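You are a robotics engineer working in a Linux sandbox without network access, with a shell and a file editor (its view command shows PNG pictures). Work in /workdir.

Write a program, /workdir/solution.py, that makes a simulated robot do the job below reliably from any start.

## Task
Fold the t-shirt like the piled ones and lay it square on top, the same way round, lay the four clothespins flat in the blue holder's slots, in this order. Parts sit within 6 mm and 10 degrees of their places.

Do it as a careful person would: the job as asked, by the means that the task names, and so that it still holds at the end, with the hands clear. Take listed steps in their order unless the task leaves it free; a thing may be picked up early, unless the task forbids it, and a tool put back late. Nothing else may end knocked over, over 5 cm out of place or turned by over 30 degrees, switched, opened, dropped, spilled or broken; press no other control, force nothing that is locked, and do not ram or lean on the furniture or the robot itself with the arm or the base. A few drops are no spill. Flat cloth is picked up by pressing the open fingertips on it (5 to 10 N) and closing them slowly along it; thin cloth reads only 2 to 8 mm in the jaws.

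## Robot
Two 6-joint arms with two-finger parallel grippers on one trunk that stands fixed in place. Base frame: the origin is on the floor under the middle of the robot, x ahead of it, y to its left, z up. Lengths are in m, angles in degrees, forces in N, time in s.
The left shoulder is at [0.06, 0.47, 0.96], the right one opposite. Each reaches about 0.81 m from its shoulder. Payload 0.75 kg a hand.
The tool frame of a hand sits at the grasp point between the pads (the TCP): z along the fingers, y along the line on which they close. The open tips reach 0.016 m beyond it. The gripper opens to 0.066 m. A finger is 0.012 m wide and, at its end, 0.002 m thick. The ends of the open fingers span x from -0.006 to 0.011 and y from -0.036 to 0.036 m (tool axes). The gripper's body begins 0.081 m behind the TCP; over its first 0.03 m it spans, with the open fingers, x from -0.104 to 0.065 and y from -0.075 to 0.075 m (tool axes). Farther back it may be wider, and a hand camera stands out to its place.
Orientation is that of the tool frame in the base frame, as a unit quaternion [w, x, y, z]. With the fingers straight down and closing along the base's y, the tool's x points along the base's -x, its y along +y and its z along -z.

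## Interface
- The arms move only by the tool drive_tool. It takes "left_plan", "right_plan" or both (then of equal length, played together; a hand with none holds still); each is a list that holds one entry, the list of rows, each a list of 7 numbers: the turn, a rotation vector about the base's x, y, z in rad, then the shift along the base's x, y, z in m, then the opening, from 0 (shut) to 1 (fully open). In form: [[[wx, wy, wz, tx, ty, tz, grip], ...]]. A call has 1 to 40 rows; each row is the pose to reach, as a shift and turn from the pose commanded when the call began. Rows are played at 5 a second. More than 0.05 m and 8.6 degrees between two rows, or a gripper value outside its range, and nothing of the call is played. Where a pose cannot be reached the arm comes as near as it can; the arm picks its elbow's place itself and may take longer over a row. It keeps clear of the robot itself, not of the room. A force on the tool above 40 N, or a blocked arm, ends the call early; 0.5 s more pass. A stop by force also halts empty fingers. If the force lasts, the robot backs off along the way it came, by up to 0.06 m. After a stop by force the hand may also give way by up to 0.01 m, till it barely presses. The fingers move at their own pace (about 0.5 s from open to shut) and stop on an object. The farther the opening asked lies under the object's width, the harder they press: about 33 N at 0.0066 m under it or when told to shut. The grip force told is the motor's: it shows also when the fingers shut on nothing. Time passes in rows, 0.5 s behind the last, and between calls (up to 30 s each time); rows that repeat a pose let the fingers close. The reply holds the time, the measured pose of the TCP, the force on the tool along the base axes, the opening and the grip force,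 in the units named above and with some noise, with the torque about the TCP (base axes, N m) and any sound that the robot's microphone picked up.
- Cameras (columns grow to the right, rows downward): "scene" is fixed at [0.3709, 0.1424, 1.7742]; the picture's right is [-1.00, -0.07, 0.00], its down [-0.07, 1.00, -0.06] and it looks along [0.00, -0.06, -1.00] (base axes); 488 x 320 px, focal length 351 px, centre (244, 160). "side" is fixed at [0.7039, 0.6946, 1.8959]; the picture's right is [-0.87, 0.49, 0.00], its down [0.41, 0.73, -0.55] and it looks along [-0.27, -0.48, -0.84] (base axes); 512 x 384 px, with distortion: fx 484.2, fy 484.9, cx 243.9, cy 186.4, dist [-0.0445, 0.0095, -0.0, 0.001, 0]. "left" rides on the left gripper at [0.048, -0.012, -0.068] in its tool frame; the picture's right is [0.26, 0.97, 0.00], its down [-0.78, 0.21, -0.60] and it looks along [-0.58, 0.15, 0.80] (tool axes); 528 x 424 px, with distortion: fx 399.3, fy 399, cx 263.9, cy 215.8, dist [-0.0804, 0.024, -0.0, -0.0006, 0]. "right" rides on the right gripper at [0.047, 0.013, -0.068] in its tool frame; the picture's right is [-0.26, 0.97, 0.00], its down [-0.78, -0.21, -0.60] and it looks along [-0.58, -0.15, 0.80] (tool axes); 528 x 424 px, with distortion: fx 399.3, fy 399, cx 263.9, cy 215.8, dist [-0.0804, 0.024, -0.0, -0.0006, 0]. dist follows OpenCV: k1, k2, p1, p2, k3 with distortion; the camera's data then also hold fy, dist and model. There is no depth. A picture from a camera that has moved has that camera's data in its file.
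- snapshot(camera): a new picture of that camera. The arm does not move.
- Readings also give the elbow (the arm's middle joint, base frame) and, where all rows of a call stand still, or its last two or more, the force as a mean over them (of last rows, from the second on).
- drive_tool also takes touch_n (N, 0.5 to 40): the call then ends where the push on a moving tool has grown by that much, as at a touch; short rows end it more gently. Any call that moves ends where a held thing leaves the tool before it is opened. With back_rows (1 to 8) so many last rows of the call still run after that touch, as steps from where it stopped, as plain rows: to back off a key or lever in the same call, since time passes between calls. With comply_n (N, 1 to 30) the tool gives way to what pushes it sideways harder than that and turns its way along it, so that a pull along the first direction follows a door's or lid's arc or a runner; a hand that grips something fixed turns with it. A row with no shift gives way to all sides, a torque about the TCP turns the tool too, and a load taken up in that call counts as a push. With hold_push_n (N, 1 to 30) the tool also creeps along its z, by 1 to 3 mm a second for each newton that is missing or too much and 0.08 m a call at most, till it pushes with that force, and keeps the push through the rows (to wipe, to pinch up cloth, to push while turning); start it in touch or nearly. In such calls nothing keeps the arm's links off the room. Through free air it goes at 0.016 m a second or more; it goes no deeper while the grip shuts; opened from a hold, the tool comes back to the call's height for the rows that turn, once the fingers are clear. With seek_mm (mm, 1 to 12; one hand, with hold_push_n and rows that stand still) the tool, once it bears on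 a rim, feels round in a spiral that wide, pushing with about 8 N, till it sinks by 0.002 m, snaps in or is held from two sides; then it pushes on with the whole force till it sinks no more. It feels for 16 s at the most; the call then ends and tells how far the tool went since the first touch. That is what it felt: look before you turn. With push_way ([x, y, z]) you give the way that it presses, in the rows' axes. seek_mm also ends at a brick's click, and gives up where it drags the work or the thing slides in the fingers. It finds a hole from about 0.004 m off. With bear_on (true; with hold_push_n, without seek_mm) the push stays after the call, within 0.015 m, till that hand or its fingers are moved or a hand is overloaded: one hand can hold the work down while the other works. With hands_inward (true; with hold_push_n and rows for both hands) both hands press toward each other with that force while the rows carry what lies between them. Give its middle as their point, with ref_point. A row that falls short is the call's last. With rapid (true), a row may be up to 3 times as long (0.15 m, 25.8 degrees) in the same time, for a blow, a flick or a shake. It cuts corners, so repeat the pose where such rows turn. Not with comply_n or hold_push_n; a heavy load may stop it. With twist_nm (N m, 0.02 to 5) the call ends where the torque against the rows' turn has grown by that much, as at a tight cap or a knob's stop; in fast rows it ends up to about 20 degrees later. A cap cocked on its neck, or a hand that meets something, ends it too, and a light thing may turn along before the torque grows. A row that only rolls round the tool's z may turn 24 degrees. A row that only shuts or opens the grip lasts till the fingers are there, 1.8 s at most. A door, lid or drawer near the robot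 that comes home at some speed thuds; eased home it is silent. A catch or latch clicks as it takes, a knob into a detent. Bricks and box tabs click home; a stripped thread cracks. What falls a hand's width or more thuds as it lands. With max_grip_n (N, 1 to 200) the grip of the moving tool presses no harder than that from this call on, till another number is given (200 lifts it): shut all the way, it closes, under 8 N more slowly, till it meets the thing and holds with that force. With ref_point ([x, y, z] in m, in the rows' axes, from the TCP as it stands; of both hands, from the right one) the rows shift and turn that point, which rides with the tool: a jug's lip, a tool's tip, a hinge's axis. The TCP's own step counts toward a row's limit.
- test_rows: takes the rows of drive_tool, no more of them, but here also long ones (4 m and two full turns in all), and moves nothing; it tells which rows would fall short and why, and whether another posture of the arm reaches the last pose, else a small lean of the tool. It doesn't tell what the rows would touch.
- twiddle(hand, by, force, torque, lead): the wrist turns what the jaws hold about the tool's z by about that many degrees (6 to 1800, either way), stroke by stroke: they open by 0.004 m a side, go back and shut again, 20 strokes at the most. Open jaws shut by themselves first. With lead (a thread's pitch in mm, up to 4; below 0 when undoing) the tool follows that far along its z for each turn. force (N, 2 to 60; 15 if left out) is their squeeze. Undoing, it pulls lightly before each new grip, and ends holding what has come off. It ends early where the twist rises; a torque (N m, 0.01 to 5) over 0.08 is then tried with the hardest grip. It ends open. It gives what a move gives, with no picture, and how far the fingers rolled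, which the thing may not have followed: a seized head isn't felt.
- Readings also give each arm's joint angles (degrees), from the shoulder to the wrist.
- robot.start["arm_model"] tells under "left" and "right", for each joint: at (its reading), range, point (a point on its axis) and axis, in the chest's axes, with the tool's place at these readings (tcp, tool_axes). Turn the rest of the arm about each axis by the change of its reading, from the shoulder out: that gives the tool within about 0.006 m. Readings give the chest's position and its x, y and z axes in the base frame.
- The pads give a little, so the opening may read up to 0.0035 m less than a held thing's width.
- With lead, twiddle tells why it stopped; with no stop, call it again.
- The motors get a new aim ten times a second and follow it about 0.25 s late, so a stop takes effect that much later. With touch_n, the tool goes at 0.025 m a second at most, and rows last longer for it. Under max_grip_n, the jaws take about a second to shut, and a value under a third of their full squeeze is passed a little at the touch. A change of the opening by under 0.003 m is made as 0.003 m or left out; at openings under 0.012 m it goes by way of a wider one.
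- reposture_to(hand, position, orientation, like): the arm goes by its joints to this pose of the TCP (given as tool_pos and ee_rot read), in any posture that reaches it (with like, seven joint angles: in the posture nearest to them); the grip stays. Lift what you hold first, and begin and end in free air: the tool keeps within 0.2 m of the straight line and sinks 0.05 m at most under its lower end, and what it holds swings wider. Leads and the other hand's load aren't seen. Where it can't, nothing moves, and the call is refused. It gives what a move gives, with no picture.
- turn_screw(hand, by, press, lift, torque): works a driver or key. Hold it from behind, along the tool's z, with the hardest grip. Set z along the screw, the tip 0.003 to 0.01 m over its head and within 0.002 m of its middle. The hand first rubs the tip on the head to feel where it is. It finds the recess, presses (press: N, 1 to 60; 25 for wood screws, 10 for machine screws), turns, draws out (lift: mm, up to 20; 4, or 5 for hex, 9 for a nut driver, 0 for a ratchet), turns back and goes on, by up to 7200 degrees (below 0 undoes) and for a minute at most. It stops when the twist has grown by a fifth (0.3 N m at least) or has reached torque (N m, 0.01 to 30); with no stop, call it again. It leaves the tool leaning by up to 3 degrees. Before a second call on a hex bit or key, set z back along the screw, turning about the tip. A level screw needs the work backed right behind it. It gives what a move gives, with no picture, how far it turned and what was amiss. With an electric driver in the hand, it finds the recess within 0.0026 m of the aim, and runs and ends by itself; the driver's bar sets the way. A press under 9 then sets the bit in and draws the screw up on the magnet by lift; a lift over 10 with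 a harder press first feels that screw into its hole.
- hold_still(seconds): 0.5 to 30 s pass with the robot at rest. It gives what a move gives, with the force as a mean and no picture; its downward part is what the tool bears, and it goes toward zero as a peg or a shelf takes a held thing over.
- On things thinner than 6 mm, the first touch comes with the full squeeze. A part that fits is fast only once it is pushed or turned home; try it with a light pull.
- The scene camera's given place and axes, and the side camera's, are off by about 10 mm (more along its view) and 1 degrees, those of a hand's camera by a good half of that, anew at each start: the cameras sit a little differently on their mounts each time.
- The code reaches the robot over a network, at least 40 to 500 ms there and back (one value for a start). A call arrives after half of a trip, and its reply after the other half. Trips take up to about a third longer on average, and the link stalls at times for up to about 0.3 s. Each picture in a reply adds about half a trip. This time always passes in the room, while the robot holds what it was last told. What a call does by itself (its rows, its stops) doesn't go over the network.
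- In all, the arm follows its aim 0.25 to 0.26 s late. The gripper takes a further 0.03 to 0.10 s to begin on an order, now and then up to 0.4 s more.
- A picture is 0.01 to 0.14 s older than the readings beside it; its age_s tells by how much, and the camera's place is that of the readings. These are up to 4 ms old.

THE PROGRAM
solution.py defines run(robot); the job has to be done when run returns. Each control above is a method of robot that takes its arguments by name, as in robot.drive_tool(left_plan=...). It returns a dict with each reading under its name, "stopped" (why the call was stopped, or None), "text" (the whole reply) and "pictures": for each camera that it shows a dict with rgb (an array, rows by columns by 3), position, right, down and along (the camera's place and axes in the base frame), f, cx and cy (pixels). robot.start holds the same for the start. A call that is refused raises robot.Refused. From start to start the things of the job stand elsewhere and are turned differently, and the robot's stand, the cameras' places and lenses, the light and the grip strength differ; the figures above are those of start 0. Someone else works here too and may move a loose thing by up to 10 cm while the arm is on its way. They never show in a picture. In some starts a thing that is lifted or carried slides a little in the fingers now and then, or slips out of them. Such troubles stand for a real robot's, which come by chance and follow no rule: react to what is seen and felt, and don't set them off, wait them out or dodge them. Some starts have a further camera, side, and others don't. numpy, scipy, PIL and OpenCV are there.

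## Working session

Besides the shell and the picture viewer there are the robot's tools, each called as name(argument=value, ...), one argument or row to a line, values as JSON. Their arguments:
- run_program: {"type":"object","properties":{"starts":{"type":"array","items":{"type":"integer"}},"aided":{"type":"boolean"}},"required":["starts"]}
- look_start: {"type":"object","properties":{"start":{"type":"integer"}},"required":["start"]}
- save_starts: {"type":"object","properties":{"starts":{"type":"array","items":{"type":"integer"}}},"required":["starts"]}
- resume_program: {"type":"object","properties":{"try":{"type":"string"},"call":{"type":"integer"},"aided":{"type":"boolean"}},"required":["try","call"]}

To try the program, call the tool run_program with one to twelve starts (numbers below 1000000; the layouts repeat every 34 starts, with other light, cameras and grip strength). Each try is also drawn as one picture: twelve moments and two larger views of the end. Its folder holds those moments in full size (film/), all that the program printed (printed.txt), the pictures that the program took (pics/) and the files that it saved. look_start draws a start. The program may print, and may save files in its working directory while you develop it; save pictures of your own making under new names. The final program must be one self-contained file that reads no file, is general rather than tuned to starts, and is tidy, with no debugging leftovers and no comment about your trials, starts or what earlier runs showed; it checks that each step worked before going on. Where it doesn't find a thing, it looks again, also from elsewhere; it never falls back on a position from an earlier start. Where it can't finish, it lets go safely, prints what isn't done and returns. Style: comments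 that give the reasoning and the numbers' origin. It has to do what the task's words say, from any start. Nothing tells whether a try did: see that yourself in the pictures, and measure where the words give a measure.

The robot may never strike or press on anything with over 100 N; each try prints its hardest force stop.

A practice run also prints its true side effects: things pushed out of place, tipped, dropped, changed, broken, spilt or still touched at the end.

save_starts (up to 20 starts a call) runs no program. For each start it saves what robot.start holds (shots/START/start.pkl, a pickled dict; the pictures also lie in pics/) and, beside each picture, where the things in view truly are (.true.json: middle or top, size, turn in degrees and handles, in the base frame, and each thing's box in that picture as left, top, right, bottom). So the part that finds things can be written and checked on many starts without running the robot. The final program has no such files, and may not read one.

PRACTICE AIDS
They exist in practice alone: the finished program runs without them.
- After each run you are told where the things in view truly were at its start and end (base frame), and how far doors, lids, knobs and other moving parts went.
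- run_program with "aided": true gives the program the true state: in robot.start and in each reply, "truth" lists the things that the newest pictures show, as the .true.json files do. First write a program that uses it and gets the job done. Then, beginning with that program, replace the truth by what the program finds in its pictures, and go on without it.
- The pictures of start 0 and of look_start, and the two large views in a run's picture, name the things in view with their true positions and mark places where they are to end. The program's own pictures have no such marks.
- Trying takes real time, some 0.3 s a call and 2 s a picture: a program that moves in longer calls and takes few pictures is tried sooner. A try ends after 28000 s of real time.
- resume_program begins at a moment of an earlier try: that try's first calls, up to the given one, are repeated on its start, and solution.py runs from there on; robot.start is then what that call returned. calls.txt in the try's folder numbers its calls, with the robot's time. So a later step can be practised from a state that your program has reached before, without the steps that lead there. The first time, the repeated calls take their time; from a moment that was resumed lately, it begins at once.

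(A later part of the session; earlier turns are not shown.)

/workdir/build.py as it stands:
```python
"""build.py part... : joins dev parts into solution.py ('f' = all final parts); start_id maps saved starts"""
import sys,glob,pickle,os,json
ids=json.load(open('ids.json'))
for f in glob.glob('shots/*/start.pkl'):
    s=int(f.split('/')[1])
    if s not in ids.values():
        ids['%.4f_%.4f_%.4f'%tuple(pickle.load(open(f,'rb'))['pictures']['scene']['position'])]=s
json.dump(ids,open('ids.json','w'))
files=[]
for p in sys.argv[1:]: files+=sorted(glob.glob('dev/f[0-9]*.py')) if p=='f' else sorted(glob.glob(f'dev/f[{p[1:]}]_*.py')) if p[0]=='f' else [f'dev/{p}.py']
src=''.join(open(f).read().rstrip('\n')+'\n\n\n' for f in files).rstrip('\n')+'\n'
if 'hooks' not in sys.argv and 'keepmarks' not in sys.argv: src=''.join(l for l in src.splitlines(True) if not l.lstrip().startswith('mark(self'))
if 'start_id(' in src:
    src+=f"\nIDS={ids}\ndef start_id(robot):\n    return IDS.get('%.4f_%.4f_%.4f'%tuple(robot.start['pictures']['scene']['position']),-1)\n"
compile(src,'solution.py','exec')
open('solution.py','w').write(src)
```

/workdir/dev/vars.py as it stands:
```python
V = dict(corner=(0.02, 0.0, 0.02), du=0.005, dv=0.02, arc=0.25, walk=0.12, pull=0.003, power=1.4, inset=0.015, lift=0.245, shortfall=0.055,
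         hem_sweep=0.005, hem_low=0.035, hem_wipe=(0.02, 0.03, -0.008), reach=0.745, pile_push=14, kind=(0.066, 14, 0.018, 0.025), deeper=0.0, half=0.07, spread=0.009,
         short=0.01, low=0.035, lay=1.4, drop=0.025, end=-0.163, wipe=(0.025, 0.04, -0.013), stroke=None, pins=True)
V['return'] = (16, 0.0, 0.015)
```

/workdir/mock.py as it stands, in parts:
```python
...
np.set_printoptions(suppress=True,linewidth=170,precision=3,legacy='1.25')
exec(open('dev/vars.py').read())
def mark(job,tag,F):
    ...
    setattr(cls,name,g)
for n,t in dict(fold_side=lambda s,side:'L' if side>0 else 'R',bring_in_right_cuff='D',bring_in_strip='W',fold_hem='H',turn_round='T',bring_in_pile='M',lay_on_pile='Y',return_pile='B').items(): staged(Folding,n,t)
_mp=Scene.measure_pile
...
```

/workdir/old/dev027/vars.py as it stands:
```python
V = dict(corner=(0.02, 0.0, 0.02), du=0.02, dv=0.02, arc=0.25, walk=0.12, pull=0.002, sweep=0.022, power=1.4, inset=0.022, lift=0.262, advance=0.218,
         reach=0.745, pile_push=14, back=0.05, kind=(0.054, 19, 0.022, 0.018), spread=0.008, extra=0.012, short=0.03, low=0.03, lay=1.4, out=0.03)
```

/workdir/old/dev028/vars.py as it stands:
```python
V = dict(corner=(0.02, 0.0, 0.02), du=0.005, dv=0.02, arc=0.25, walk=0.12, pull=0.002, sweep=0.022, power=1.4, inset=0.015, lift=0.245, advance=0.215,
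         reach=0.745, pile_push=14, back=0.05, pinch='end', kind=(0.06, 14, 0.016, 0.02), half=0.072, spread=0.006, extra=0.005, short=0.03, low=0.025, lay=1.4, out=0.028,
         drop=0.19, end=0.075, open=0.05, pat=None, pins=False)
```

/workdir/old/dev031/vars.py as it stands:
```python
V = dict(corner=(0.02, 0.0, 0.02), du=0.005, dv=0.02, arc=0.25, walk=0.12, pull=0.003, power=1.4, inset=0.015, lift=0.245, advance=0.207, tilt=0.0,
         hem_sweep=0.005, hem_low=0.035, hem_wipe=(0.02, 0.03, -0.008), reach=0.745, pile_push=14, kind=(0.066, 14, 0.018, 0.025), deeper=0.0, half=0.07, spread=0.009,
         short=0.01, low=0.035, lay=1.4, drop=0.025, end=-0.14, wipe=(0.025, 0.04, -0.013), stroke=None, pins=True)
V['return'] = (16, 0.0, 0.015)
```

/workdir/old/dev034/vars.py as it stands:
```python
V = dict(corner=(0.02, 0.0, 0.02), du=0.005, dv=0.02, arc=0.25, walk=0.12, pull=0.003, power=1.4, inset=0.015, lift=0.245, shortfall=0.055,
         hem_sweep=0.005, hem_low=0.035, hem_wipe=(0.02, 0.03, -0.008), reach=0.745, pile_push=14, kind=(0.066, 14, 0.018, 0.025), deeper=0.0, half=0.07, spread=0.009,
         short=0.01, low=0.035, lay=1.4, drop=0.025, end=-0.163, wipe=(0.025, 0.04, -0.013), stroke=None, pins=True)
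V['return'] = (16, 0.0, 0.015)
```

```bash
cd /workdir && sed -i "s/exec(open('dev\/vars.py').read())//; s/bring_in_pile='M'/laying_place='M'/" mock.py && FULL=1 timeout 500 python3 mock.py 1 5 2>&1 | cut -c1-300; cat > dev/y6.py <<'EOF'
A_ = dict(WIPE=(0.025, 0.065, -0.013)); B_ = dict(GRIP_V=0.075)
VARIANTS = {1: {}, 0: {}, 26: {}, 10: {}, 5: A_, 4: A_, 27: A_, 11: A_, 31: B_, 32: B_, 13: {**A_, **B_}, 15: {**A_, **B_}}
EOF
python3 build.py f dbg hooks y6 && wc -l solution.py; cat ids.json | head -c 300
```

```text
1 parked 0 in [-28, -52] y 0.16 [163, 0, 'r', 'r', 'r', 'r'] 437 88 2242 {'T:lJ6': 112, 'M:rJ6': 110, 'B:rJ6': 110}
5 parked 0 in [-39, -12] y 0.16 [110, 0, 'r', 'r', 'r', 'r'] 438 86 2225 {'R:lJ2': 72, 'T:lJ6': 112, 'M:rJ6': 110, 'B:rJ6': 110, 'P:rnear': -251}
1614 solution.py
{"0.5274_-0.0984_1.7050": 3, "0.0937_0.0335_2.1024": 39, "0.1373_-0.0515_1.7412": 23, "0.5282_0.1371_1.6766": 33, "0.3927_-0.1273_2.1108": 8, "0.0700_0.1217_2.0916": 5, "0.1638_0.1189_1.7288": 17, "-0.0304_0.0653_2.0639": 35, "0.2085_0.2075_1.7602": 26, "0.2541_0.2197_1.7348": 27, "0.5611_0.1167_1.6
```

```bash
cd /workdir && KONLY=1 timeout 500 python3 mock.py 1 5 2>&1 | cut -c1-300; grep -A8 "== K" runs/031_start1/log.txt | cut -c1-150;  grep -A8 "== K" runs/031_start5/log.txt | cut -c1-150; wc -l dev/f*.py
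```

```text
1 parked 0 in [-28, -52] y 0.16  [] 103 10 242 {}
5 parked 0 in [-39, -12] y 0.16  [] 103 10 242 {}
  141 dev/f1_geom.py
  160 dev/f2_cam.py
  246 dev/f3_arm.py
   43 dev/f4_calib.py
  144 dev/f5_find.py
   75 dev/f6_survey.py
  437 dev/f7_cloth.py
  192 dev/f8_pins.py
   32 dev/f9_run.py
 1470 totalgrep: runs/031_start1/log.txt: No such file or directory
grep: runs/031_start5/log.txt: No such file or directory
```

```bash
cd /workdir && sed -i "s/laying_place='M',//" mock.py && KONLY=1 timeout 500 python3 mock.py 1 5 2>&1 | cut -c1-300
```

```text
1 parked 2 in [] y 0.16  ['r', 'r'] 41 4 137 {}
5 parked 2 in [] y 0.16  ['r', 'r'] 40 4 143 {'K:rnear': -249}
```

run_program(
  starts=[1,0,26,10,5,4,27,11,31,32,13,15],
  aided=true,
)

```text
start 1: the program ran to its end; ended at 624 s after 386 calls; force stops 0; side effects: none; picture: runs/034_start1/film.png
truly, at the start (base frame, m): orange t-shirt middle [0.561, 0.237, 0.742], its own corners (two of the hem, then the upper outer ends) [[0.328, 0.073, 0.742], [0.331, 0.406, 0.742], [0.679, 0.488, 0.743], [0.673, -0.017, 0.743]], the middle of its top edge [0.764, 0.235, 0.742], 100% lying open; blue holder middle [0.384, -0.305, 0.746], turned -81.0 degrees; clothespin middle [0.339, -0.029, 0.748], turned 104.0 degrees; clothespin middle [0.297, -0.139, 0.748], turned -79.0 degrees; clothespin middle [0.369, -0.146, 0.748], turned 60.0 degrees; clothespin middle [0.422, -0.015, 0.748], turned -81.0 degrees; folded orange t-shirt middle [0.612, -0.222, 0.771], turned -100.0 degrees; folded orange t-shirt middle [0.622, -0.224, 0.75], turned -103.0 degrees
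truly, at the end (base frame, m): orange t-shirt middle [0.598, -0.22, 0.792], its own corners (two of the hem, then the upper outer ends) [[0.703, -0.18, 0.797], [0.696, -0.278, 0.798], [0.616, -0.178, 0.794], [0.606, -0.258, 0.791]], the middle of its top edge [0.695, -0.229, 0.787], 28% lying open; blue holder middle [0.384, -0.305, 0.746], turned -81.0 degrees; clothespin middle [0.393, -0.351, 0.754], turned 10.0 degrees; clothespin middle [0.382, -0.289, 0.754], turned -171.0 degrees; clothespin middle [0.386, -0.319, 0.754], turned 9.0 degrees; clothespin middle [0.375, -0.256, 0.754], turned -174.0 degrees

start 0: the program ran to its end; ended at 637 s after 397 calls; force stops 0; side effects: none; picture: runs/034_start0/film.png
truly, at the start (base frame, m): orange t-shirt middle [0.581, 0.391, 0.742], its own corners (two of the hem, then the upper outer ends) [[0.353, 0.22, 0.742], [0.346, 0.553, 0.742], [0.691, 0.646, 0.743], [0.701, 0.141, 0.743]], the middle of its top edge [0.784, 0.395, 0.742], 100% lying open; blue holder middle [0.405, -0.156, 0.746], turned -85.0 degrees; clothespin middle [0.363, -0.016, 0.748], turned 87.0 degrees; clothespin middle [0.309, -0.093, 0.748], turned 89.0 degrees; clothespin middle [0.469, -0.035, 0.748], turned 138.0 degrees; clothespin middle [0.467, 0.111, 0.748], turned -178.0 degrees; folded orange t-shirt middle [0.677, -0.062, 0.771], turned -59.0 degrees; folded orange t-shirt middle [0.682, -0.057, 0.75], turned -61.0 degrees
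truly, at the end (base frame, m): orange t-shirt middle [0.672, -0.056, 0.793], its own corners (two of the hem, then the upper outer ends) [[0.747, 0.027, 0.792], [0.779, -0.045, 0.791], [0.661, -0.002, 0.798], [0.716, -0.082, 0.791]], the middle of its top edge [0.76, 0.0, 0.79], 27% lying open; blue holder middle [0.406, -0.156, 0.746], turned -85.0 degrees; clothespin middle [0.407, -0.138, 0.754], turned 4.0 degrees; clothespin middle [0.409, -0.204, 0.754], turned 4.0 degrees; clothespin middle [0.408, -0.171, 0.754], turned -177.0 degrees; clothespin middle [0.398, -0.108, 0.757], turned 4.0 degrees

start 26: the program ran to its end; ended at 718 s after 442 calls; force stops 0; side effects: none; picture: runs/034_start26/film.png
truly, at the start (base frame, m): orange t-shirt middle [0.522, 0.363, 0.742], its own corners (two of the hem, then the upper outer ends) [[0.286, 0.203, 0.742], [0.296, 0.536, 0.742], [0.644, 0.612, 0.743], [0.629, 0.107, 0.743]], the middle of its top edge [0.725, 0.357, 0.742], 100% lying open; blue holder middle [0.332, -0.146, 0.746], turned -61.0 degrees; clothespin middle [0.282, 0.009, 0.748], turned 88.0 degrees; clothespin middle [0.331, 0.058, 0.748], turned -101.0 degrees; clothespin middle [0.4, 0.04, 0.748], turned 82.0 degrees; clothespin middle [0.454, -0.026, 0.748], turned -94.0 degrees; folded orange t-shirt middle [0.632, -0.071, 0.771], turned -64.0 degrees; folded orange t-shirt middle [0.639, -0.065, 0.75], turned -67.0 degrees
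truly, at the end (base frame, m): orange t-shirt middle [0.61, -0.088, 0.794], its own corners (two of the hem, then the upper outer ends) [[0.669, -0.005, 0.81], [0.711, -0.106, 0.799], [0.592, -0.044, 0.809], [0.636, -0.115, 0.791]], the middle of its top edge [0.69, -0.043, 0.796], 28% lying open; blue holder middle [0.337, -0.146, 0.746], turned -61.0 degrees; clothespin middle [0.361, -0.189, 0.753], turned 28.0 degrees; clothespin middle [0.329, -0.131, 0.754], turned -150.0 degrees; clothespin middle [0.315, -0.104, 0.754], turned 31.0 degrees; clothespin middle [0.346, -0.162, 0.753], turned -151.0 degrees; mustard pot middle [0.347, 0.729, 0.757], turned 90.0 degrees; pepper pot middle [0.307, 0.784, 0.768], turned 90.0 degrees; salt pot middle [0.382, 0.784, 0.768], turned 90.0 degrees

start 10: the program ran to its end; ended at 641 s after 375 calls; force stops 0; side effects: none; picture: runs/034_start10/film.png
truly, at the start (base frame, m): orange t-shirt middle [0.51, 0.231, 0.742], its own corners (two of the hem, then the upper outer ends) [[0.274, 0.07, 0.742], [0.283, 0.403, 0.742], [0.632, 0.48, 0.743], [0.618, -0.024, 0.743]], the middle of its top edge [0.713, 0.226, 0.742], 100% lying open; blue holder middle [0.278, -0.307, 0.746], turned -85.0 degrees; clothespin middle [0.244, -0.088, 0.748], turned 73.0 degrees; clothespin middle [0.291, -0.169, 0.748], turned -90.0 degrees; clothespin middle [0.39, -0.088, 0.748], turned -34.0 degrees; clothespin middle [0.373, -0.224, 0.748], turned -102.0 degrees; folded orange t-shirt middle [0.584, -0.192, 0.771], turned -73.0 degrees; folded orange t-shirt middle [0.593, -0.18, 0.75], turned -76.0 degrees
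truly, at the end (base frame, m): orange t-shirt middle [0.565, -0.193, 0.794], its own corners (two of the hem, then the upper outer ends) [[0.648, -0.107, 0.816], [0.673, -0.196, 0.8], [0.558, -0.143, 0.796], [0.582, -0.237, 0.795]], the middle of its top edge [0.648, -0.156, 0.795], 26% lying open; blue holder middle [0.278, -0.307, 0.746], turned -85.0 degrees; clothespin middle [0.276, -0.291, 0.754], turned 7.0 degrees; clothespin middle [0.281, -0.323, 0.754], turned -175.0 degrees; clothespin middle [0.283, -0.353, 0.754], turned 6.0 degrees; clothespin middle [0.273, -0.259, 0.754], turned -174.0 degrees; salt pot middle [0.332, 0.634, 0.768], turned 90.0 degrees; pepper pot middle [0.257, 0.634, 0.768], turned 90.0 degrees; egg spoon middle [0.295, 0.734, 0.748], turned -92.0 degrees; egg cup middle [0.331, 0.797, 0.758], turned 90.0 degrees; egg cup middle [0.259, 0.797, 0.758], turned 90.0 degrees; breakfast tray middle [0.497, 0.783, 0.751], turned -90.0 degrees

start 5: the program ran to its end; ended at 786 s after 400 calls; force stops 0; side effects: none; picture: runs/034_start5/film.png
truly, at the start (base frame, m): orange t-shirt middle [0.527, 0.249, 0.742], its own corners (two of the hem, then the upper outer ends) [[0.328, 0.045, 0.742], [0.27, 0.373, 0.742], [0.596, 0.518, 0.743], [0.684, 0.02, 0.743]], the middle of its top edge [0.727, 0.284, 0.742], 100% lying open; blue holder middle [0.29, -0.233, 0.746], turned -84.0 degrees; clothespin middle [0.252, -0.077, 0.748], turned 89.0 degrees; clothespin middle [0.294, -0.081, 0.748], turned -91.0 degrees; clothespin middle [0.455, -0.009, 0.748], turned 78.0 degrees; clothespin middle [0.369, 0.004, 0.748], turned -123.0 degrees; folded orange t-shirt middle [0.587, -0.187, 0.771],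 turned -95.0 degrees; folded orange t-shirt middle [0.597, -0.189, 0.75], turned -98.0 degrees
truly, at the end (base frame, m): orange t-shirt middle [0.57, -0.171, 0.795], its own corners (two of the hem, then the upper outer ends) [[0.659, -0.15, 0.796], [0.648, -0.235, 0.79], [0.598, -0.116, 0.797], [0.578, -0.223, 0.794]], the middle of its top edge [0.662, -0.19, 0.788], 25% lying open; blue holder middle [0.29, -0.234, 0.746], turned -85.0 degrees; clothespin middle [0.293, -0.252, 0.754], turned 5.0 degrees; clothespin middle [0.291, -0.218, 0.756], turned -172.0 degrees; clothespin middle [0.285, -0.188, 0.754], turned 2.0 degrees; clothespin middle [0.292, -0.282, 0.754], turned -173.0 degrees; mustard pot middle [0.297, 0.629, 0.757], turned 90.0 degrees; salt pot middle [0.332, 0.684, 0.768], turned 90.0 degrees; pepper pot middle [0.257, 0.684, 0.768], turned 90.0 degrees; egg spoon middle [0.295, 0.735, 0.748], turned -88.0 degrees; egg spoon middle [0.295, 0.784, 0.748], turned -92.0 degrees

start 4: the program ran to its end; ended at 762 s after 423 calls; force stops 0; side effects: none; picture: runs/034_start4/film.png
truly, at the start (base frame, m): orange t-shirt middle [0.58, 0.223, 0.742], its own corners (two of the hem, then the upper outer ends) [[0.338, 0.072, 0.742], [0.36, 0.404, 0.742], [0.711, 0.467, 0.743], [0.678, -0.037, 0.743]], the middle of its top edge [0.782, 0.209, 0.742], 100% lying open; blue holder middle [0.375, -0.303, 0.746], turned -95.0 degrees; clothespin middle [0.343, -0.095, 0.748], turned 103.0 degrees; clothespin middle [0.403, -0.045, 0.748], turned -66.0 degrees; clothespin middle [0.42, -0.161, 0.748], turned -99.0 degrees; clothespin middle [0.466, -0.215, 0.748], turned -87.0 degrees; folded orange t-shirt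 middle [0.614, -0.224, 0.771], turned -90.0 degrees; folded orange t-shirt middle [0.624, -0.221, 0.75], turned -92.0 degrees
truly, at the end (base frame, m): orange t-shirt middle [0.585, -0.23, 0.793], its own corners (two of the hem, then the upper outer ends) [[0.698, -0.166, 0.792], [0.689, -0.264, 0.794], [0.585, -0.174, 0.802], [0.594, -0.268, 0.787]], the middle of its top edge [0.68, -0.224, 0.788], 29% lying open; blue holder middle [0.375, -0.306, 0.746], turned -95.0 degrees; clothespin middle [0.376, -0.291, 0.754], turned -5.0 degrees; clothespin middle [0.378, -0.258, 0.754], turned 175.0 degrees; clothespin middle [0.373, -0.353, 0.756], turned 174.0 degrees; clothespin middle [0.375, -0.322, 0.754], turned 176.0 degrees; mustard pot middle [0.397, 0.579, 0.757], turned 90.0 degrees; pepper pot middle [0.357, 0.634, 0.768], turned 90.0 degrees; salt pot middle [0.432, 0.634, 0.768], turned 90.0 degrees; egg spoon middle [0.395, 0.685, 0.748], turned -88.0 degrees; egg spoon middle [0.395, 0.734, 0.748], turned -92.0 degrees; egg cup middle [0.359, 0.797, 0.758], turned 90.0 degrees; egg cup middle [0.431, 0.797, 0.758], turned 90.0 degrees

start 27: the program ran to its end; ended at 627 s after 394 calls; force stops 0; side effects: none; picture: runs/034_start27/film.png
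truly, at the start (base frame, m): orange t-shirt middle [0.518, 0.301, 0.742], its own corners (two of the hem, then the upper outer ends) [[0.287, 0.134, 0.742], [0.287, 0.467, 0.742], [0.633, 0.553, 0.743], [0.633, 0.048, 0.743]], the middle of its top edge [0.721, 0.301, 0.742], 100% lying open; blue holder middle [0.346, -0.193, 0.746], turned -86.0 degrees; clothespin middle [0.293, 0.006, 0.748], turned -114.0 degrees; clothespin middle [0.348, -0.001, 0.748], turned -88.0 degrees; clothespin middle [0.393, -0.052, 0.748], turned 93.0 degrees; clothespin middle [0.434, 0.062, 0.748], turned 169.0 degrees; folded orange t-shirt middle [0.543, -0.142, 0.771], turned -89.0 degrees; folded orange t-shirt middle [0.553, -0.139, 0.75], turned -92.0 degrees
truly, at the end (base frame, m): orange t-shirt middle [0.523, -0.123, 0.796], its own corners (two of the hem, then the upper outer ends) [[0.632, -0.077, 0.793], [0.63, -0.174, 0.801], [0.534, -0.065, 0.799], [0.532, -0.178, 0.802]], the middle of its top edge [0.61, -0.103, 0.797], 27% lying open; blue holder middle [0.347, -0.193, 0.746], turned -86.0 degrees; clothespin middle [0.34, -0.144, 0.754], turned -177.0 degrees; clothespin middle [0.351, -0.239, 0.754], turned -177.0 degrees; clothespin middle [0.348, -0.209, 0.754], turned 3.0 degrees; clothespin middle [0.347, -0.176, 0.754], turned -176.0 degrees; mustard pot middle [0.347, 0.679, 0.757], turned 90.0 degrees; pepper pot middle [0.307, 0.734, 0.768], turned 90.0 degrees; salt pot middle [0.382, 0.734, 0.768], turned 90.0 degrees; egg spoon middle [0.345, 0.785, 0.748], turned -88.0 degrees; egg spoon middle [0.345, 0.834, 0.748], turned -92.0 degrees

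start 11: the program ran to its end; ended at 643 s after 409 calls; force stops 0; side effects: none; picture: runs/034_start11/film.png
truly, at the start (base frame, m): orange t-shirt middle [0.577, 0.305, 0.742], its own corners (two of the hem, then the upper outer ends) [[0.345, 0.139, 0.742], [0.346, 0.472, 0.742], [0.692, 0.557, 0.743], [0.691, 0.052, 0.743]], the middle of its top edge [0.78, 0.305, 0.742], 100% lying open; blue holder middle [0.427, -0.281, 0.746], turned -177.0 degrees; clothespin middle [0.351, -0.061, 0.748], turned -63.0 degrees; clothespin middle [0.374, -0.164, 0.748], turned -98.0 degrees; clothespin middle [0.502, -0.018, 0.748], turned 35.0 degrees; clothespin middle [0.446, -0.098, 0.748], turned -8.0 degrees
truly, at the end (base frame, m): orange t-shirt middle [0.665, -0.177, 0.794], its own corners (two of the hem, then the upper outer ends) [[0.795, -0.17, 0.792], [0.741, -0.26, 0.801], [0.691, -0.133, 0.8], [0.66, -0.221, 0.796]], the middle of its top edge [0.757, -0.208, 0.788], 27% lying open; blue holder middle [0.428, -0.28, 0.746], turned -177.0 degrees; clothespin middle [0.446, -0.28, 0.754], turned -87.0 degrees; clothespin middle [0.38, -0.283, 0.754], turned -89.0 degrees; clothespin middle [0.477, -0.277, 0.754], turned 92.0 degrees; clothespin middle [0.413, -0.281, 0.754], turned 93.0 degrees; mustard pot middle [0.397, 0.629, 0.757], turned 90.0 degrees; pepper pot middle [0.357, 0.684, 0.768], turned 90.0 degrees; salt pot middle [0.432, 0.684, 0.768], turned 90.0 degrees; egg spoon middle [0.395, 0.735, 0.748], turned -88.0 degrees; egg spoon middle [0.395, 0.784, 0.748], turned -92.0 degrees

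start 31: the program ran to its end; ended at 684 s after 440 calls; force stops 0; side effects: none; picture: runs/034_start31/film.png
truly, at the start (base frame, m): orange t-shirt middle [0.56, 0.321, 0.742], its own corners (two of the hem, then the upper outer ends) [[0.325, 0.16, 0.742], [0.332, 0.493, 0.742], [0.681, 0.571, 0.743], [0.668, 0.067, 0.742]], the middle of its top edge [0.763, 0.316, 0.742], 100% lying open; blue holder middle [0.41, -0.192, 0.746], turned 145.0 degrees; clothespin middle [0.383, 0.062, 0.748], turned 75.0 degrees; clothespin middle [0.444, 0.014, 0.748], turned -80.0 degrees; clothespin middle [0.575, 0.03, 0.748], turned 146.0 degrees; clothespin middle [0.504, -0.035, 0.748], turned -100.0 degrees; folded orange t-shirt middle [0.69, -0.151, 0.771], turned -89.0 degrees; folded orange t-shirt middle [0.7, -0.147, 0.75], turned -91.0 degrees
truly, at the end (base frame, m): orange t-shirt middle [0.654, -0.138, 0.793], its own corners (two of the hem, then the upper outer ends) [[0.771, -0.089, 0.793], [0.779, -0.171, 0.794], [0.65, -0.093, 0.8], [0.653, -0.173, 0.787]], the middle of its top edge [0.736, -0.134, 0.79], 29% lying open; blue holder middle [0.411, -0.191, 0.746], turned 145.0 degrees; clothespin middle [0.425, -0.199, 0.754], turned 54.0 degrees; clothespin middle [0.399, -0.182, 0.754], turned -124.0 degrees; clothespin middle [0.448, -0.22, 0.754], turned -127.0 degrees; clothespin middle [0.373, -0.162, 0.754], turned -125.0 degrees; mustard pot middle [0.397, 0.679, 0.757], turned 90.0 degrees; pepper pot middle [0.357, 0.734, 0.768], turned 90.0 degrees; salt pot middle [0.432, 0.734, 0.768], turned 90.0 degrees; egg spoon middle [0.395, 0.785, 0.748], turned -88.0 degrees; egg spoon middle [0.395, 0.834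, 0.748], turned -92.0 degrees

start 32: the program ran to its end; ended at 694 s after 432 calls; force stops 0; side effects: none; picture: runs/034_start32/film.png
truly, at the start (base frame, m): orange t-shirt middle [0.577, 0.295, 0.742], its own corners (two of the hem, then the upper outer ends) [[0.356, 0.115, 0.742], [0.336, 0.447, 0.742], [0.676, 0.554, 0.743], [0.707, 0.051, 0.743]], the middle of its top edge [0.779, 0.308, 0.742], 100% lying open; blue holder middle [0.425, -0.233, 0.746], turned 179.0 degrees; clothespin middle [0.319, -0.102, 0.748], turned 111.0 degrees; clothespin middle [0.479, 0.048, 0.748], turned 144.0 degrees; clothespin middle [0.397, -0.041, 0.748], turned 114.0 degrees; clothespin middle [0.571, -0.025, 0.748], turned 105.0 degrees; folded orange t-shirt middle [0.695, -0.203, 0.771], turned -97.0 degrees
truly, at the end (base frame, m): orange t-shirt middle [0.675, -0.192, 0.794], its own corners (two of the hem, then the upper outer ends) [[0.791, -0.169, 0.797], [0.757, -0.258, 0.79], [0.693, -0.146, 0.796], [0.678, -0.242, 0.802]], the middle of its top edge [0.763, -0.21, 0.794], 27% lying open; blue holder middle [0.425, -0.233, 0.746], turned 179.0 degrees; clothespin middle [0.409, -0.233, 0.754], turned 91.0 degrees; clothespin middle [0.442, -0.233, 0.754], turned -92.0 degrees; clothespin middle [0.374, -0.233, 0.754], turned 90.0 degrees; clothespin middle [0.474, -0.235, 0.754], turned 88.0 degrees; mustard pot middle [0.397, 0.629, 0.757], turned 90.0 degrees; pepper pot middle [0.357, 0.684, 0.768], turned 90.0 degrees

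start 13: the program ran to its end; ended at 658 s after 460 calls; force stops 0; side effects: none; picture: runs/034_start13/film.png
truly, at the start (base frame, m): orange t-shirt middle [0.523, 0.341, 0.742], its own corners (two of the hem, then the upper outer ends) [[0.304, 0.158, 0.742], [0.28, 0.49, 0.742], [0.619, 0.601, 0.743], [0.656, 0.097, 0.743]], the middle of its top edge [0.725, 0.356, 0.742], 100% lying open; blue holder middle [0.387, -0.207, 0.746], turned -80.0 degrees; clothespin middle [0.309, -0.103, 0.748], turned 175.0 degrees; clothespin middle [0.34, -0.002, 0.748], turned -93.0 degrees; clothespin middle [0.39, -0.031, 0.748], turned 102.0 degrees; clothespin middle [0.412, 0.081, 0.748], turned 58.0 degrees; folded orange t-shirt middle [0.621, -0.102, 0.771], turned -95.0 degrees; folded orange t-shirt middle [0.631, -0.104, 0.75], turned -98.0 degrees
truly, at the end (base frame, m): orange t-shirt middle [0.607, -0.095, 0.795], its own corners (two of the hem, then the upper outer ends) [[0.734, -0.042, 0.803], [0.694, -0.164, 0.792], [0.633, -0.051, 0.796], [0.61, -0.143, 0.792]], the middle of its top edge [0.685, -0.105, 0.807], 27% lying open; blue holder middle [0.387, -0.207, 0.746], turned -80.0 degrees; clothespin middle [0.378, -0.159, 0.754], turned -170.0 degrees; clothespin middle [0.386, -0.191, 0.754], turned -170.0 degrees; clothespin middle [0.391, -0.224, 0.754], turned 11.0 degrees; clothespin middle [0.393, -0.254, 0.754], turned -171.0 degrees; mustard pot middle [0.347, 0.679, 0.757], turned 90.0 degrees; pepper pot middle [0.307, 0.734, 0.768], turned 90.0 degrees; salt pot middle [0.382, 0.734, 0.768], turned 90.0 degrees; egg spoon middle [0.344, 0.786, 0.748], turned -88.0 degrees; egg spoon middle [0.344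, 0.834, 0.748], turned -92.0 degrees

start 15: the program ran to its end; ended at 958 s after 509 calls; force stops 0; side effects: none; picture: runs/034_start15/film.png
truly, at the start (base frame, m): orange t-shirt middle [0.549, 0.295, 0.742], its own corners (two of the hem, then the upper outer ends) [[0.315, 0.132, 0.742], [0.32, 0.465, 0.742], [0.667, 0.546, 0.743], [0.66, 0.041, 0.743]], the middle of its top edge [0.752, 0.292, 0.742], 100% lying open; blue holder middle [0.437, -0.204, 0.746], turned -100.0 degrees; clothespin middle [0.342, 0.063, 0.748], turned 102.0 degrees; clothespin middle [0.394, -0.045, 0.748], turned 105.0 degrees; clothespin middle [0.437, -0.048, 0.748], turned 88.0 degrees; clothespin middle [0.527, 0.018, 0.748], turned -104.0 degrees; folded orange t-shirt middle [0.699, -0.095, 0.771], turned -96.0 degrees; folded orange t-shirt middle [0.709, -0.098, 0.75], turned -99.0 degrees
truly, at the end (base frame, m): orange t-shirt middle [0.665, -0.074, 0.794], its own corners (two of the hem, then the upper outer ends) [[0.778, -0.046, 0.795], [0.76, -0.131, 0.804], [0.662, -0.012, 0.797], [0.662, -0.122, 0.793]], the middle of its top edge [0.751, -0.072, 0.787], 28% lying open; blue holder middle [0.437, -0.204, 0.746], turned -100.0 degrees; clothespin middle [0.225, -0.028, 0.054], turned 0.0 degrees; clothespin middle [0.436, -0.219, 0.754], turned -11.0 degrees; clothespin middle [0.442, -0.187, 0.754], turned -10.0 degrees; clothespin middle [0.429, -0.25, 0.754], turned 170.0 degrees; mustard pot middle [0.397, 0.679, 0.757], turned 90.0 degrees; pepper pot middle [0.357, 0.734, 0.768], turned 90.0 degrees; salt pot middle [0.432, 0.734, 0.768], turned 90.0 degrees; egg spoon middle [0.395, 0.785, 0.748], turned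 -88.0 degrees; egg spoon middle [0.395, 0.834, 0.748], turned -92.0 degrees
The clothespins are not done: not all clothespins lie in the holder's slots
```

```bash
cd /workdir; S="1 0 26 10 5 4 27 11 31 32 13 15"; python3 ev.py 034 E0 $S; python3 ev.py 034 F0 $S; PILE=1 H=0.19 W=0.16 RES=0.001 Z=0.05 C=6 python3 rect.py 034 F0 $S; for s in $S; do echo $s $(grep -h "  out\|tuck (\|length" runs/034_start$s/log.txt | tr -s ' ' | tr '\n' ' ') $(grep -h centre runs/034_start$s/log.txt | tail -1); done
```

```text
     1 near L(-128   91) R(-112  -96) far L(  83  101) R(  91  -76) neck(  71   11) hem   74 | seen far   97 left  102 right  -98 | top  77 len 217
     0 near L( -99  107) R( -98  -80) far L( 102   90) R(  82  -91) neck(  91   12) hem   88 | seen far  120 left  110 right  -90 | top  75 len 219
    26 near L( -91   87) R( -80 -102) far L( 103   90) R( 122  -87) neck(  93    4) hem   88 | seen far  132 left   93 right -107 | top  82 len 217
    10 near L(-111   86) R( -88 -103) far L(  87   99) R(  94  -74) neck(  72   17) hem   84 | seen far  107 left  100 right -106 | top  80 len 206
     5 near L( -98   92) R( -90  -96) far L( 102   70) R(  83 -103) neck(  76  -16) hem   72 | seen far  102 left   94 right -107 | top  85 len 196
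     4 near L(-109   88) R(-111  -99) far L(  92  102) R(  95  -90) neck(  66    5) hem   81 | seen far   99 left  106 right -101 | top  79 len 209
    27 near L(-120   70) R( -81 -113) far L(  91   92) R( 102  -94) neck(  68   15) hem   90 | seen far  112 left   94 right -113 | top  83 len 212
    11 near L( -94  106) R( -98  -84) far L( 116   82) R(  89  -92) neck(  74  -15) hem   93 | seen far  124 left  111 right  -89 | top  81 len 220
    31 near L(-103   88) R(-103 -101) far L(  99   94) R( 111  -82) neck(  59    2) hem  102 | seen far  120 left   99 right -105 | top  85 len 223
    32 near L(-105  103) R(-102  -84) far L( 105   84) R(  82  -90) neck(  67    3) hem   82 | seen far  111 left  105 right  -91 | top  77 len 215
    13 near L( -96  108) R( -98  -82) far L( 121   80) R(  82  -99) neck(  51    5) hem   96 | seen far  117 left  111 right -100 | top  81 len 214
    15 near L(-112   80) R( -82 -105) far L( 121   74) R( 104  -95) neck(  67    5) hem   87 | seen far  125 left   92 right -102 | top  83 len 222
  mean near L(-105   92) R( -95  -96) far L( 102   88) R(  95  -89) neck(  71    4) hem   86 | seen far  114 left  101 right -101 | top  81
    sd near L(  11   11) R(  11   10) far L(  12   10) R(  12    8) neck(  11   10) hem    8 | seen far   11 left    7 right    7 | top   3
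     1 near L(-122   90) R(-105  -98) far L(  86  104) R( 102  -79) neck(  77   13) hem   81 | seen far  109 left  106 right  -98 | top  74 len 222
     0 near L(-100  102) R( -98  -83) far L( 104   92) R(  84  -92) neck(  92    9) hem   89 | seen far  133 left  107 right  -92 | top  75 len 232
    26 near L( -91   87) R( -80 -102) far L( 103   90) R( 122  -87) neck(  93    4) hem   88 | seen far  131 left   94 right -106 | top  82 len 217
    10 near L(-105   87) R( -84 -102) far L(  90   98) R( 101  -76) neck(  77   13) hem   90 | seen far  113 left   98 right -106 | top  78 len 208
     5 near L( -89   89) R( -87  -95) far L( 110   68) R(  89 -108) neck(  89  -17) hem   81 | seen far  111 left   94 right -112 | top  81 len 199
     4 near L(-106   83) R(-109 -101) far L(  90  104) R( 100  -92) neck(  73    4) hem   84 | seen far  102 left  107 right -107 | top  80 len 210
    27 near L(-120   70) R( -81 -113) far L(  91   92) R( 102  -94) neck(  68   15) hem   90 | seen far  111 left   95 right -112 | top  83 len 211
    11 near L( -87  104) R( -94  -83) far L( 118   90) R(  96  -97) neck(  89   -6) hem  101 | seen far  125 left  111 right  -92 | top  81 len 215
    31 near L( -96   92) R( -97  -96) far L( 113  100) R( 120  -86) neck(  72    3) hem  111 | seen far  130 left  102 right -105 | top  79 len 227
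    32 near L(-102  105) R( -98  -84) far L( 108   86) R(  85  -98) neck(  75    3) hem   86 | seen far  116 left  107 right  -97 | top  78 len 216
    13 near L( -92  108) R( -89  -79) far L( 124   81) R(  85 -101) neck(  71   11) hem  100 | seen far  119 left  112 right -101 | top  82 len 209
    15 near L(-110   79) R( -78 -104) far L( 121   78) R( 108  -95) neck(  71    4) hem   90 | seen far  133 left   93 right -105 | top  81 len 227
  mean near L(-102   91) R( -92  -95) far L( 105   90) R(  99  -92) neck(  79    5) hem   91 | seen far  119 left  102 right -103 | top  79
    sd near L(  11   11) R(  10   10) far L(  12   10) R(  12    9) neck(   9    9) hem    8 | seen far   10 left    7 right    6 | top   3
1 tuck (0, 0) tuck (0, 0) length 217 out 14 centre (-20.1, 4.6) pile (6.7, -6.1, 0.1) believed (-4.9, 8.0, 3.2) lower [(10.5, -2.2, -2.0)]
0 tuck (0, 0) tuck (0, 0) length 223 out 12 centre (-12.7, 7.9) pile (9.4, -2.1, 0.3) believed (4.6, 9.9, -1.2) lower [(6.4, 0.7, -2.0)]
26 tuck (0, 0) tuck (0, 0) length 222 out 9 centre (1.9, -3.1) pile (-28.4, -1.4, -0.2) believed (1.3, -1.0, -0.3) lower [(7.6, 2.0, -3.0)]
10 tuck (0, 0) tuck (0, 0) length 217 out 7 centre (-12.6, -0.8) pile (-8.4, 3.2, -1.9) believed (3.3, 1.5, 1.6) lower [(12.5, 8.0, -2.0)]
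5 tuck (0, 0) tuck (0, 0) length 227 out 5 centre (-3.7, -4.3) pile (-10.9, 21.6, 1.5) believed (-1.2, -6.5, -6.0) lower [(11.1, -1.2, -3.0)]
4 tuck (0, 0) tuck (0, 0) length 216 out 11 centre (-22.0, -2.0) pile (-9.5, -3.9, -0.9) believed (2.9, 1.0, -2.0) lower [(11.0, 2.0, -3.0)]
27 tuck (0, 0) tuck (0, 0) length 213 out 14 centre (-18.0, -6.0) pile (-4.1, 24.3, -1.6) believed (3.2, 3.9, 0.2) lower [(11.0, 2.0, -3.0)]
11 tuck (0, 0) tuck (0, 0) length 217 out 6 centre (-7.9, 3.3) pile (-6.5, -1.3, -6.3) believed (7.7, 12.3, -9.8) lower [(10.2, 0.3, -2.0)]
31 tuck (0, 0) tuck (0, 0) length 210 out 14 centre (-10.0, -1.0) pile (-25.3, 13.6, -1.7) believed (2.8, -4.9, 6.7) lower [(9.0, 3.0, -3.0)]
32 tuck (0, 0) tuck (0, 0) length 213 out 5 centre (-15.2, 5.4) pile (-5.9, 0.3, -3.3) believed (-2.5, 5.6, -4.0) lower [(9.4, -1.4, -3.0)]
13 tuck (0, 0) tuck (0, 0) length 220 out 8 centre (-7.5, 10.1) pile (-7.2, -5.1, -3.0) believed (-0.8, 3.1, -6.3) lower [(9.6, -3.7, -3.0)]
15 tuck (0, 0) tuck (0, 0) length 217 out 7 centre (-14.6, -5.3) pile (-25.6, 19.3, 0.9) believed (18.8, -1.3, -1.3) lower [(9.1, -1.2, -3.0)]
```

View /workdir/pics/a.png

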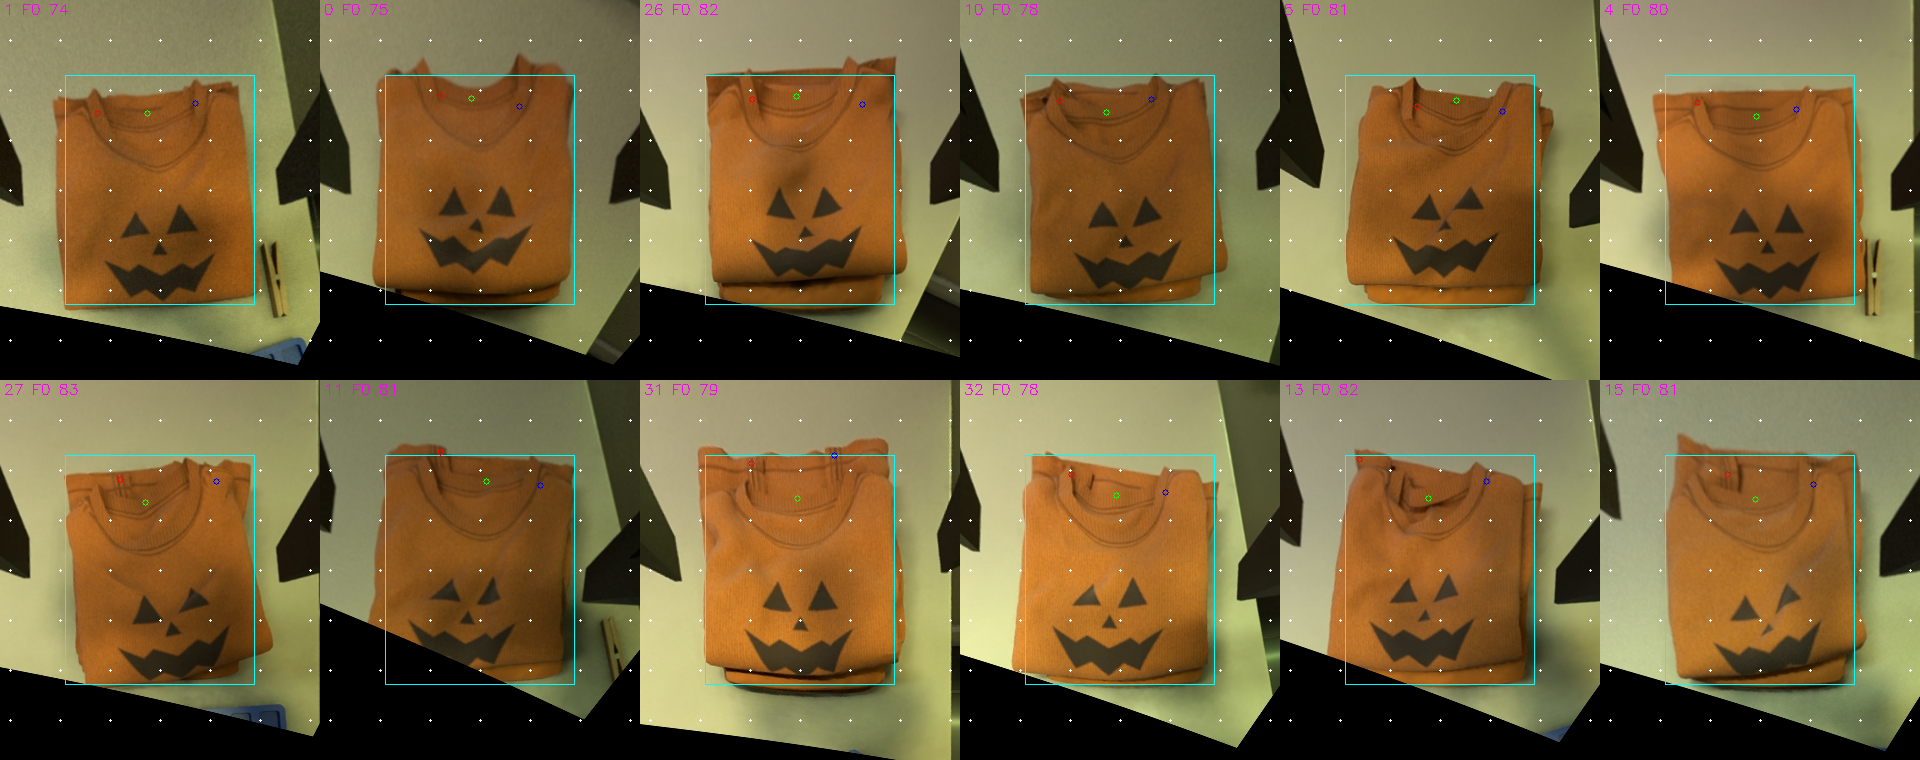

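```bash
cd /workdir && sed -n '/== S/,/== L/p' runs/034_start15/log.txt | cut -c1-200; sed -n '/== P/,$p' runs/034_start15/log.txt | cut -c1-200 | head -50
```

```text
== S
  pic S0 right
  pic S1 right
  pic S2 right
  pic S3 right
  fit (5.5, 0.6, -0.9) [221. 183.] 0.8 [ 0.703 -0.092] -5.9
== K
  pic K0 left
pick left [0.53 0.02] (0.8, 10) 0.0138
  pic K1 left
  pic K2 right
pick right [0.345 0.064] (2.5, 6) 0.0138
  pic K3 right
  pic K4 right
pick right [0.247 0.057] None 0.0658
  pic K5 right
pick right [ 0.441 -0.045] (-3.9, 0) 0.0135
  pic K6 right
== L
== P
  pic P0 right
holder (0.6, 2.3, -0.3) 4 [] true []
  pic P1 right
pick right [ 0.353 -0.064] (1.1, 0) 0.0138
  pic P2 right
holder (0.7, 3.1, -0.3) 3 [] true [(0.1, -46.7, 0.0, 14, 0)]
  pic P3 right
pick right [ 0.394 -0.045] (-0.3, 0) 0.0138
  pic P4 right
holder (0.3, 3.0, -0.3) 2 [] true [(1.8, -15.9, 0.0, 14, 0), (0.1, -46.7, 0.0, 14, 0)]
  pic P5 right
pick right [ 0.317 -0.072] (1.1, 0) 0.0135
  pic P6 right
holder (-0.3, 2.8, -0.5) 1 [] true [(1.6, -14.9, -1.0, 14, 0), (2.0, 17.6, 0.0, 14, 0), (0.1, -46.7, 0.0, 14, 0)]
  pic P7 right
pick right [0.216 0.093] None 0.0655
  pic P8 right
holder (0.1, 2.5, -0.2) 1 [] true [(1.6, -14.9, -1.0, 14, 0), (2.0, 17.6, 0.0, 14, 0), (0.1, -46.7, 0.0, 14, 0)]
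   SHORT right 0.038 [0.215 0.023 1.045]  ['rightan: row 9 (row 9: the arm is stretched; short by 0.011 m and 1.0 degrees)']
  pic P9 right
  pic P10 right
  pic P11 right
  pic P12 right
pick right [ 0.26 -0.02] None 0.0655
  pic P13 right
holder (-0.1, 2.0, -0.5) 1 [] true [(1.6, -14.9, -1.0, 14, 0), (2.0, 17.6, 0.0, 14, 0), (0.1, -46.7, 0.0, 14, 0)]
   SHORT right 0.074 [0.215 0.023 1.045]  ['rightan: row 8 (row 8: the arm is stretched; short by 0.013 m and 1.0 degrees)']
  pic P14 right
  pic P15 right
  pic P16 right
  pic P17 right
  pic P18 right
  pic P19 right
  pic P20 right
  pic P21 right
pick right [ 0.614 -0.017] None 0.0655
  pic P22 right
holder (-0.4, 2.8, -0.2) 1 [] true [(1.6, -14.9, -1.0, 14, 0), (2.0, 17.6, 0.0, 14, 0), (0.1, -46.7, 0.0, 14, 0)]
  pic P23 right
pick right [ 0.671 -0.322] None 0.0655
  pic P24 right
holder (-0.4, 2.7, -0.2) 1 [] true [(1.6, -14.9, -1.0, 14, 0), (2.0, 17.6, 0.0, 14, 0), (0.1, -46.7, 0.0, 14, 0)]
   SHORT right 0.023 [0.215 0.023 1.045]  ['rightan: row 10 (row 10: the arm is stretched; short by 0.021 m and 1.0 degrees)']
  pic P25 right
  pic P26 right
  pic P27 right
  pic P28 right
  pic P29 right
  pic P30 right
```

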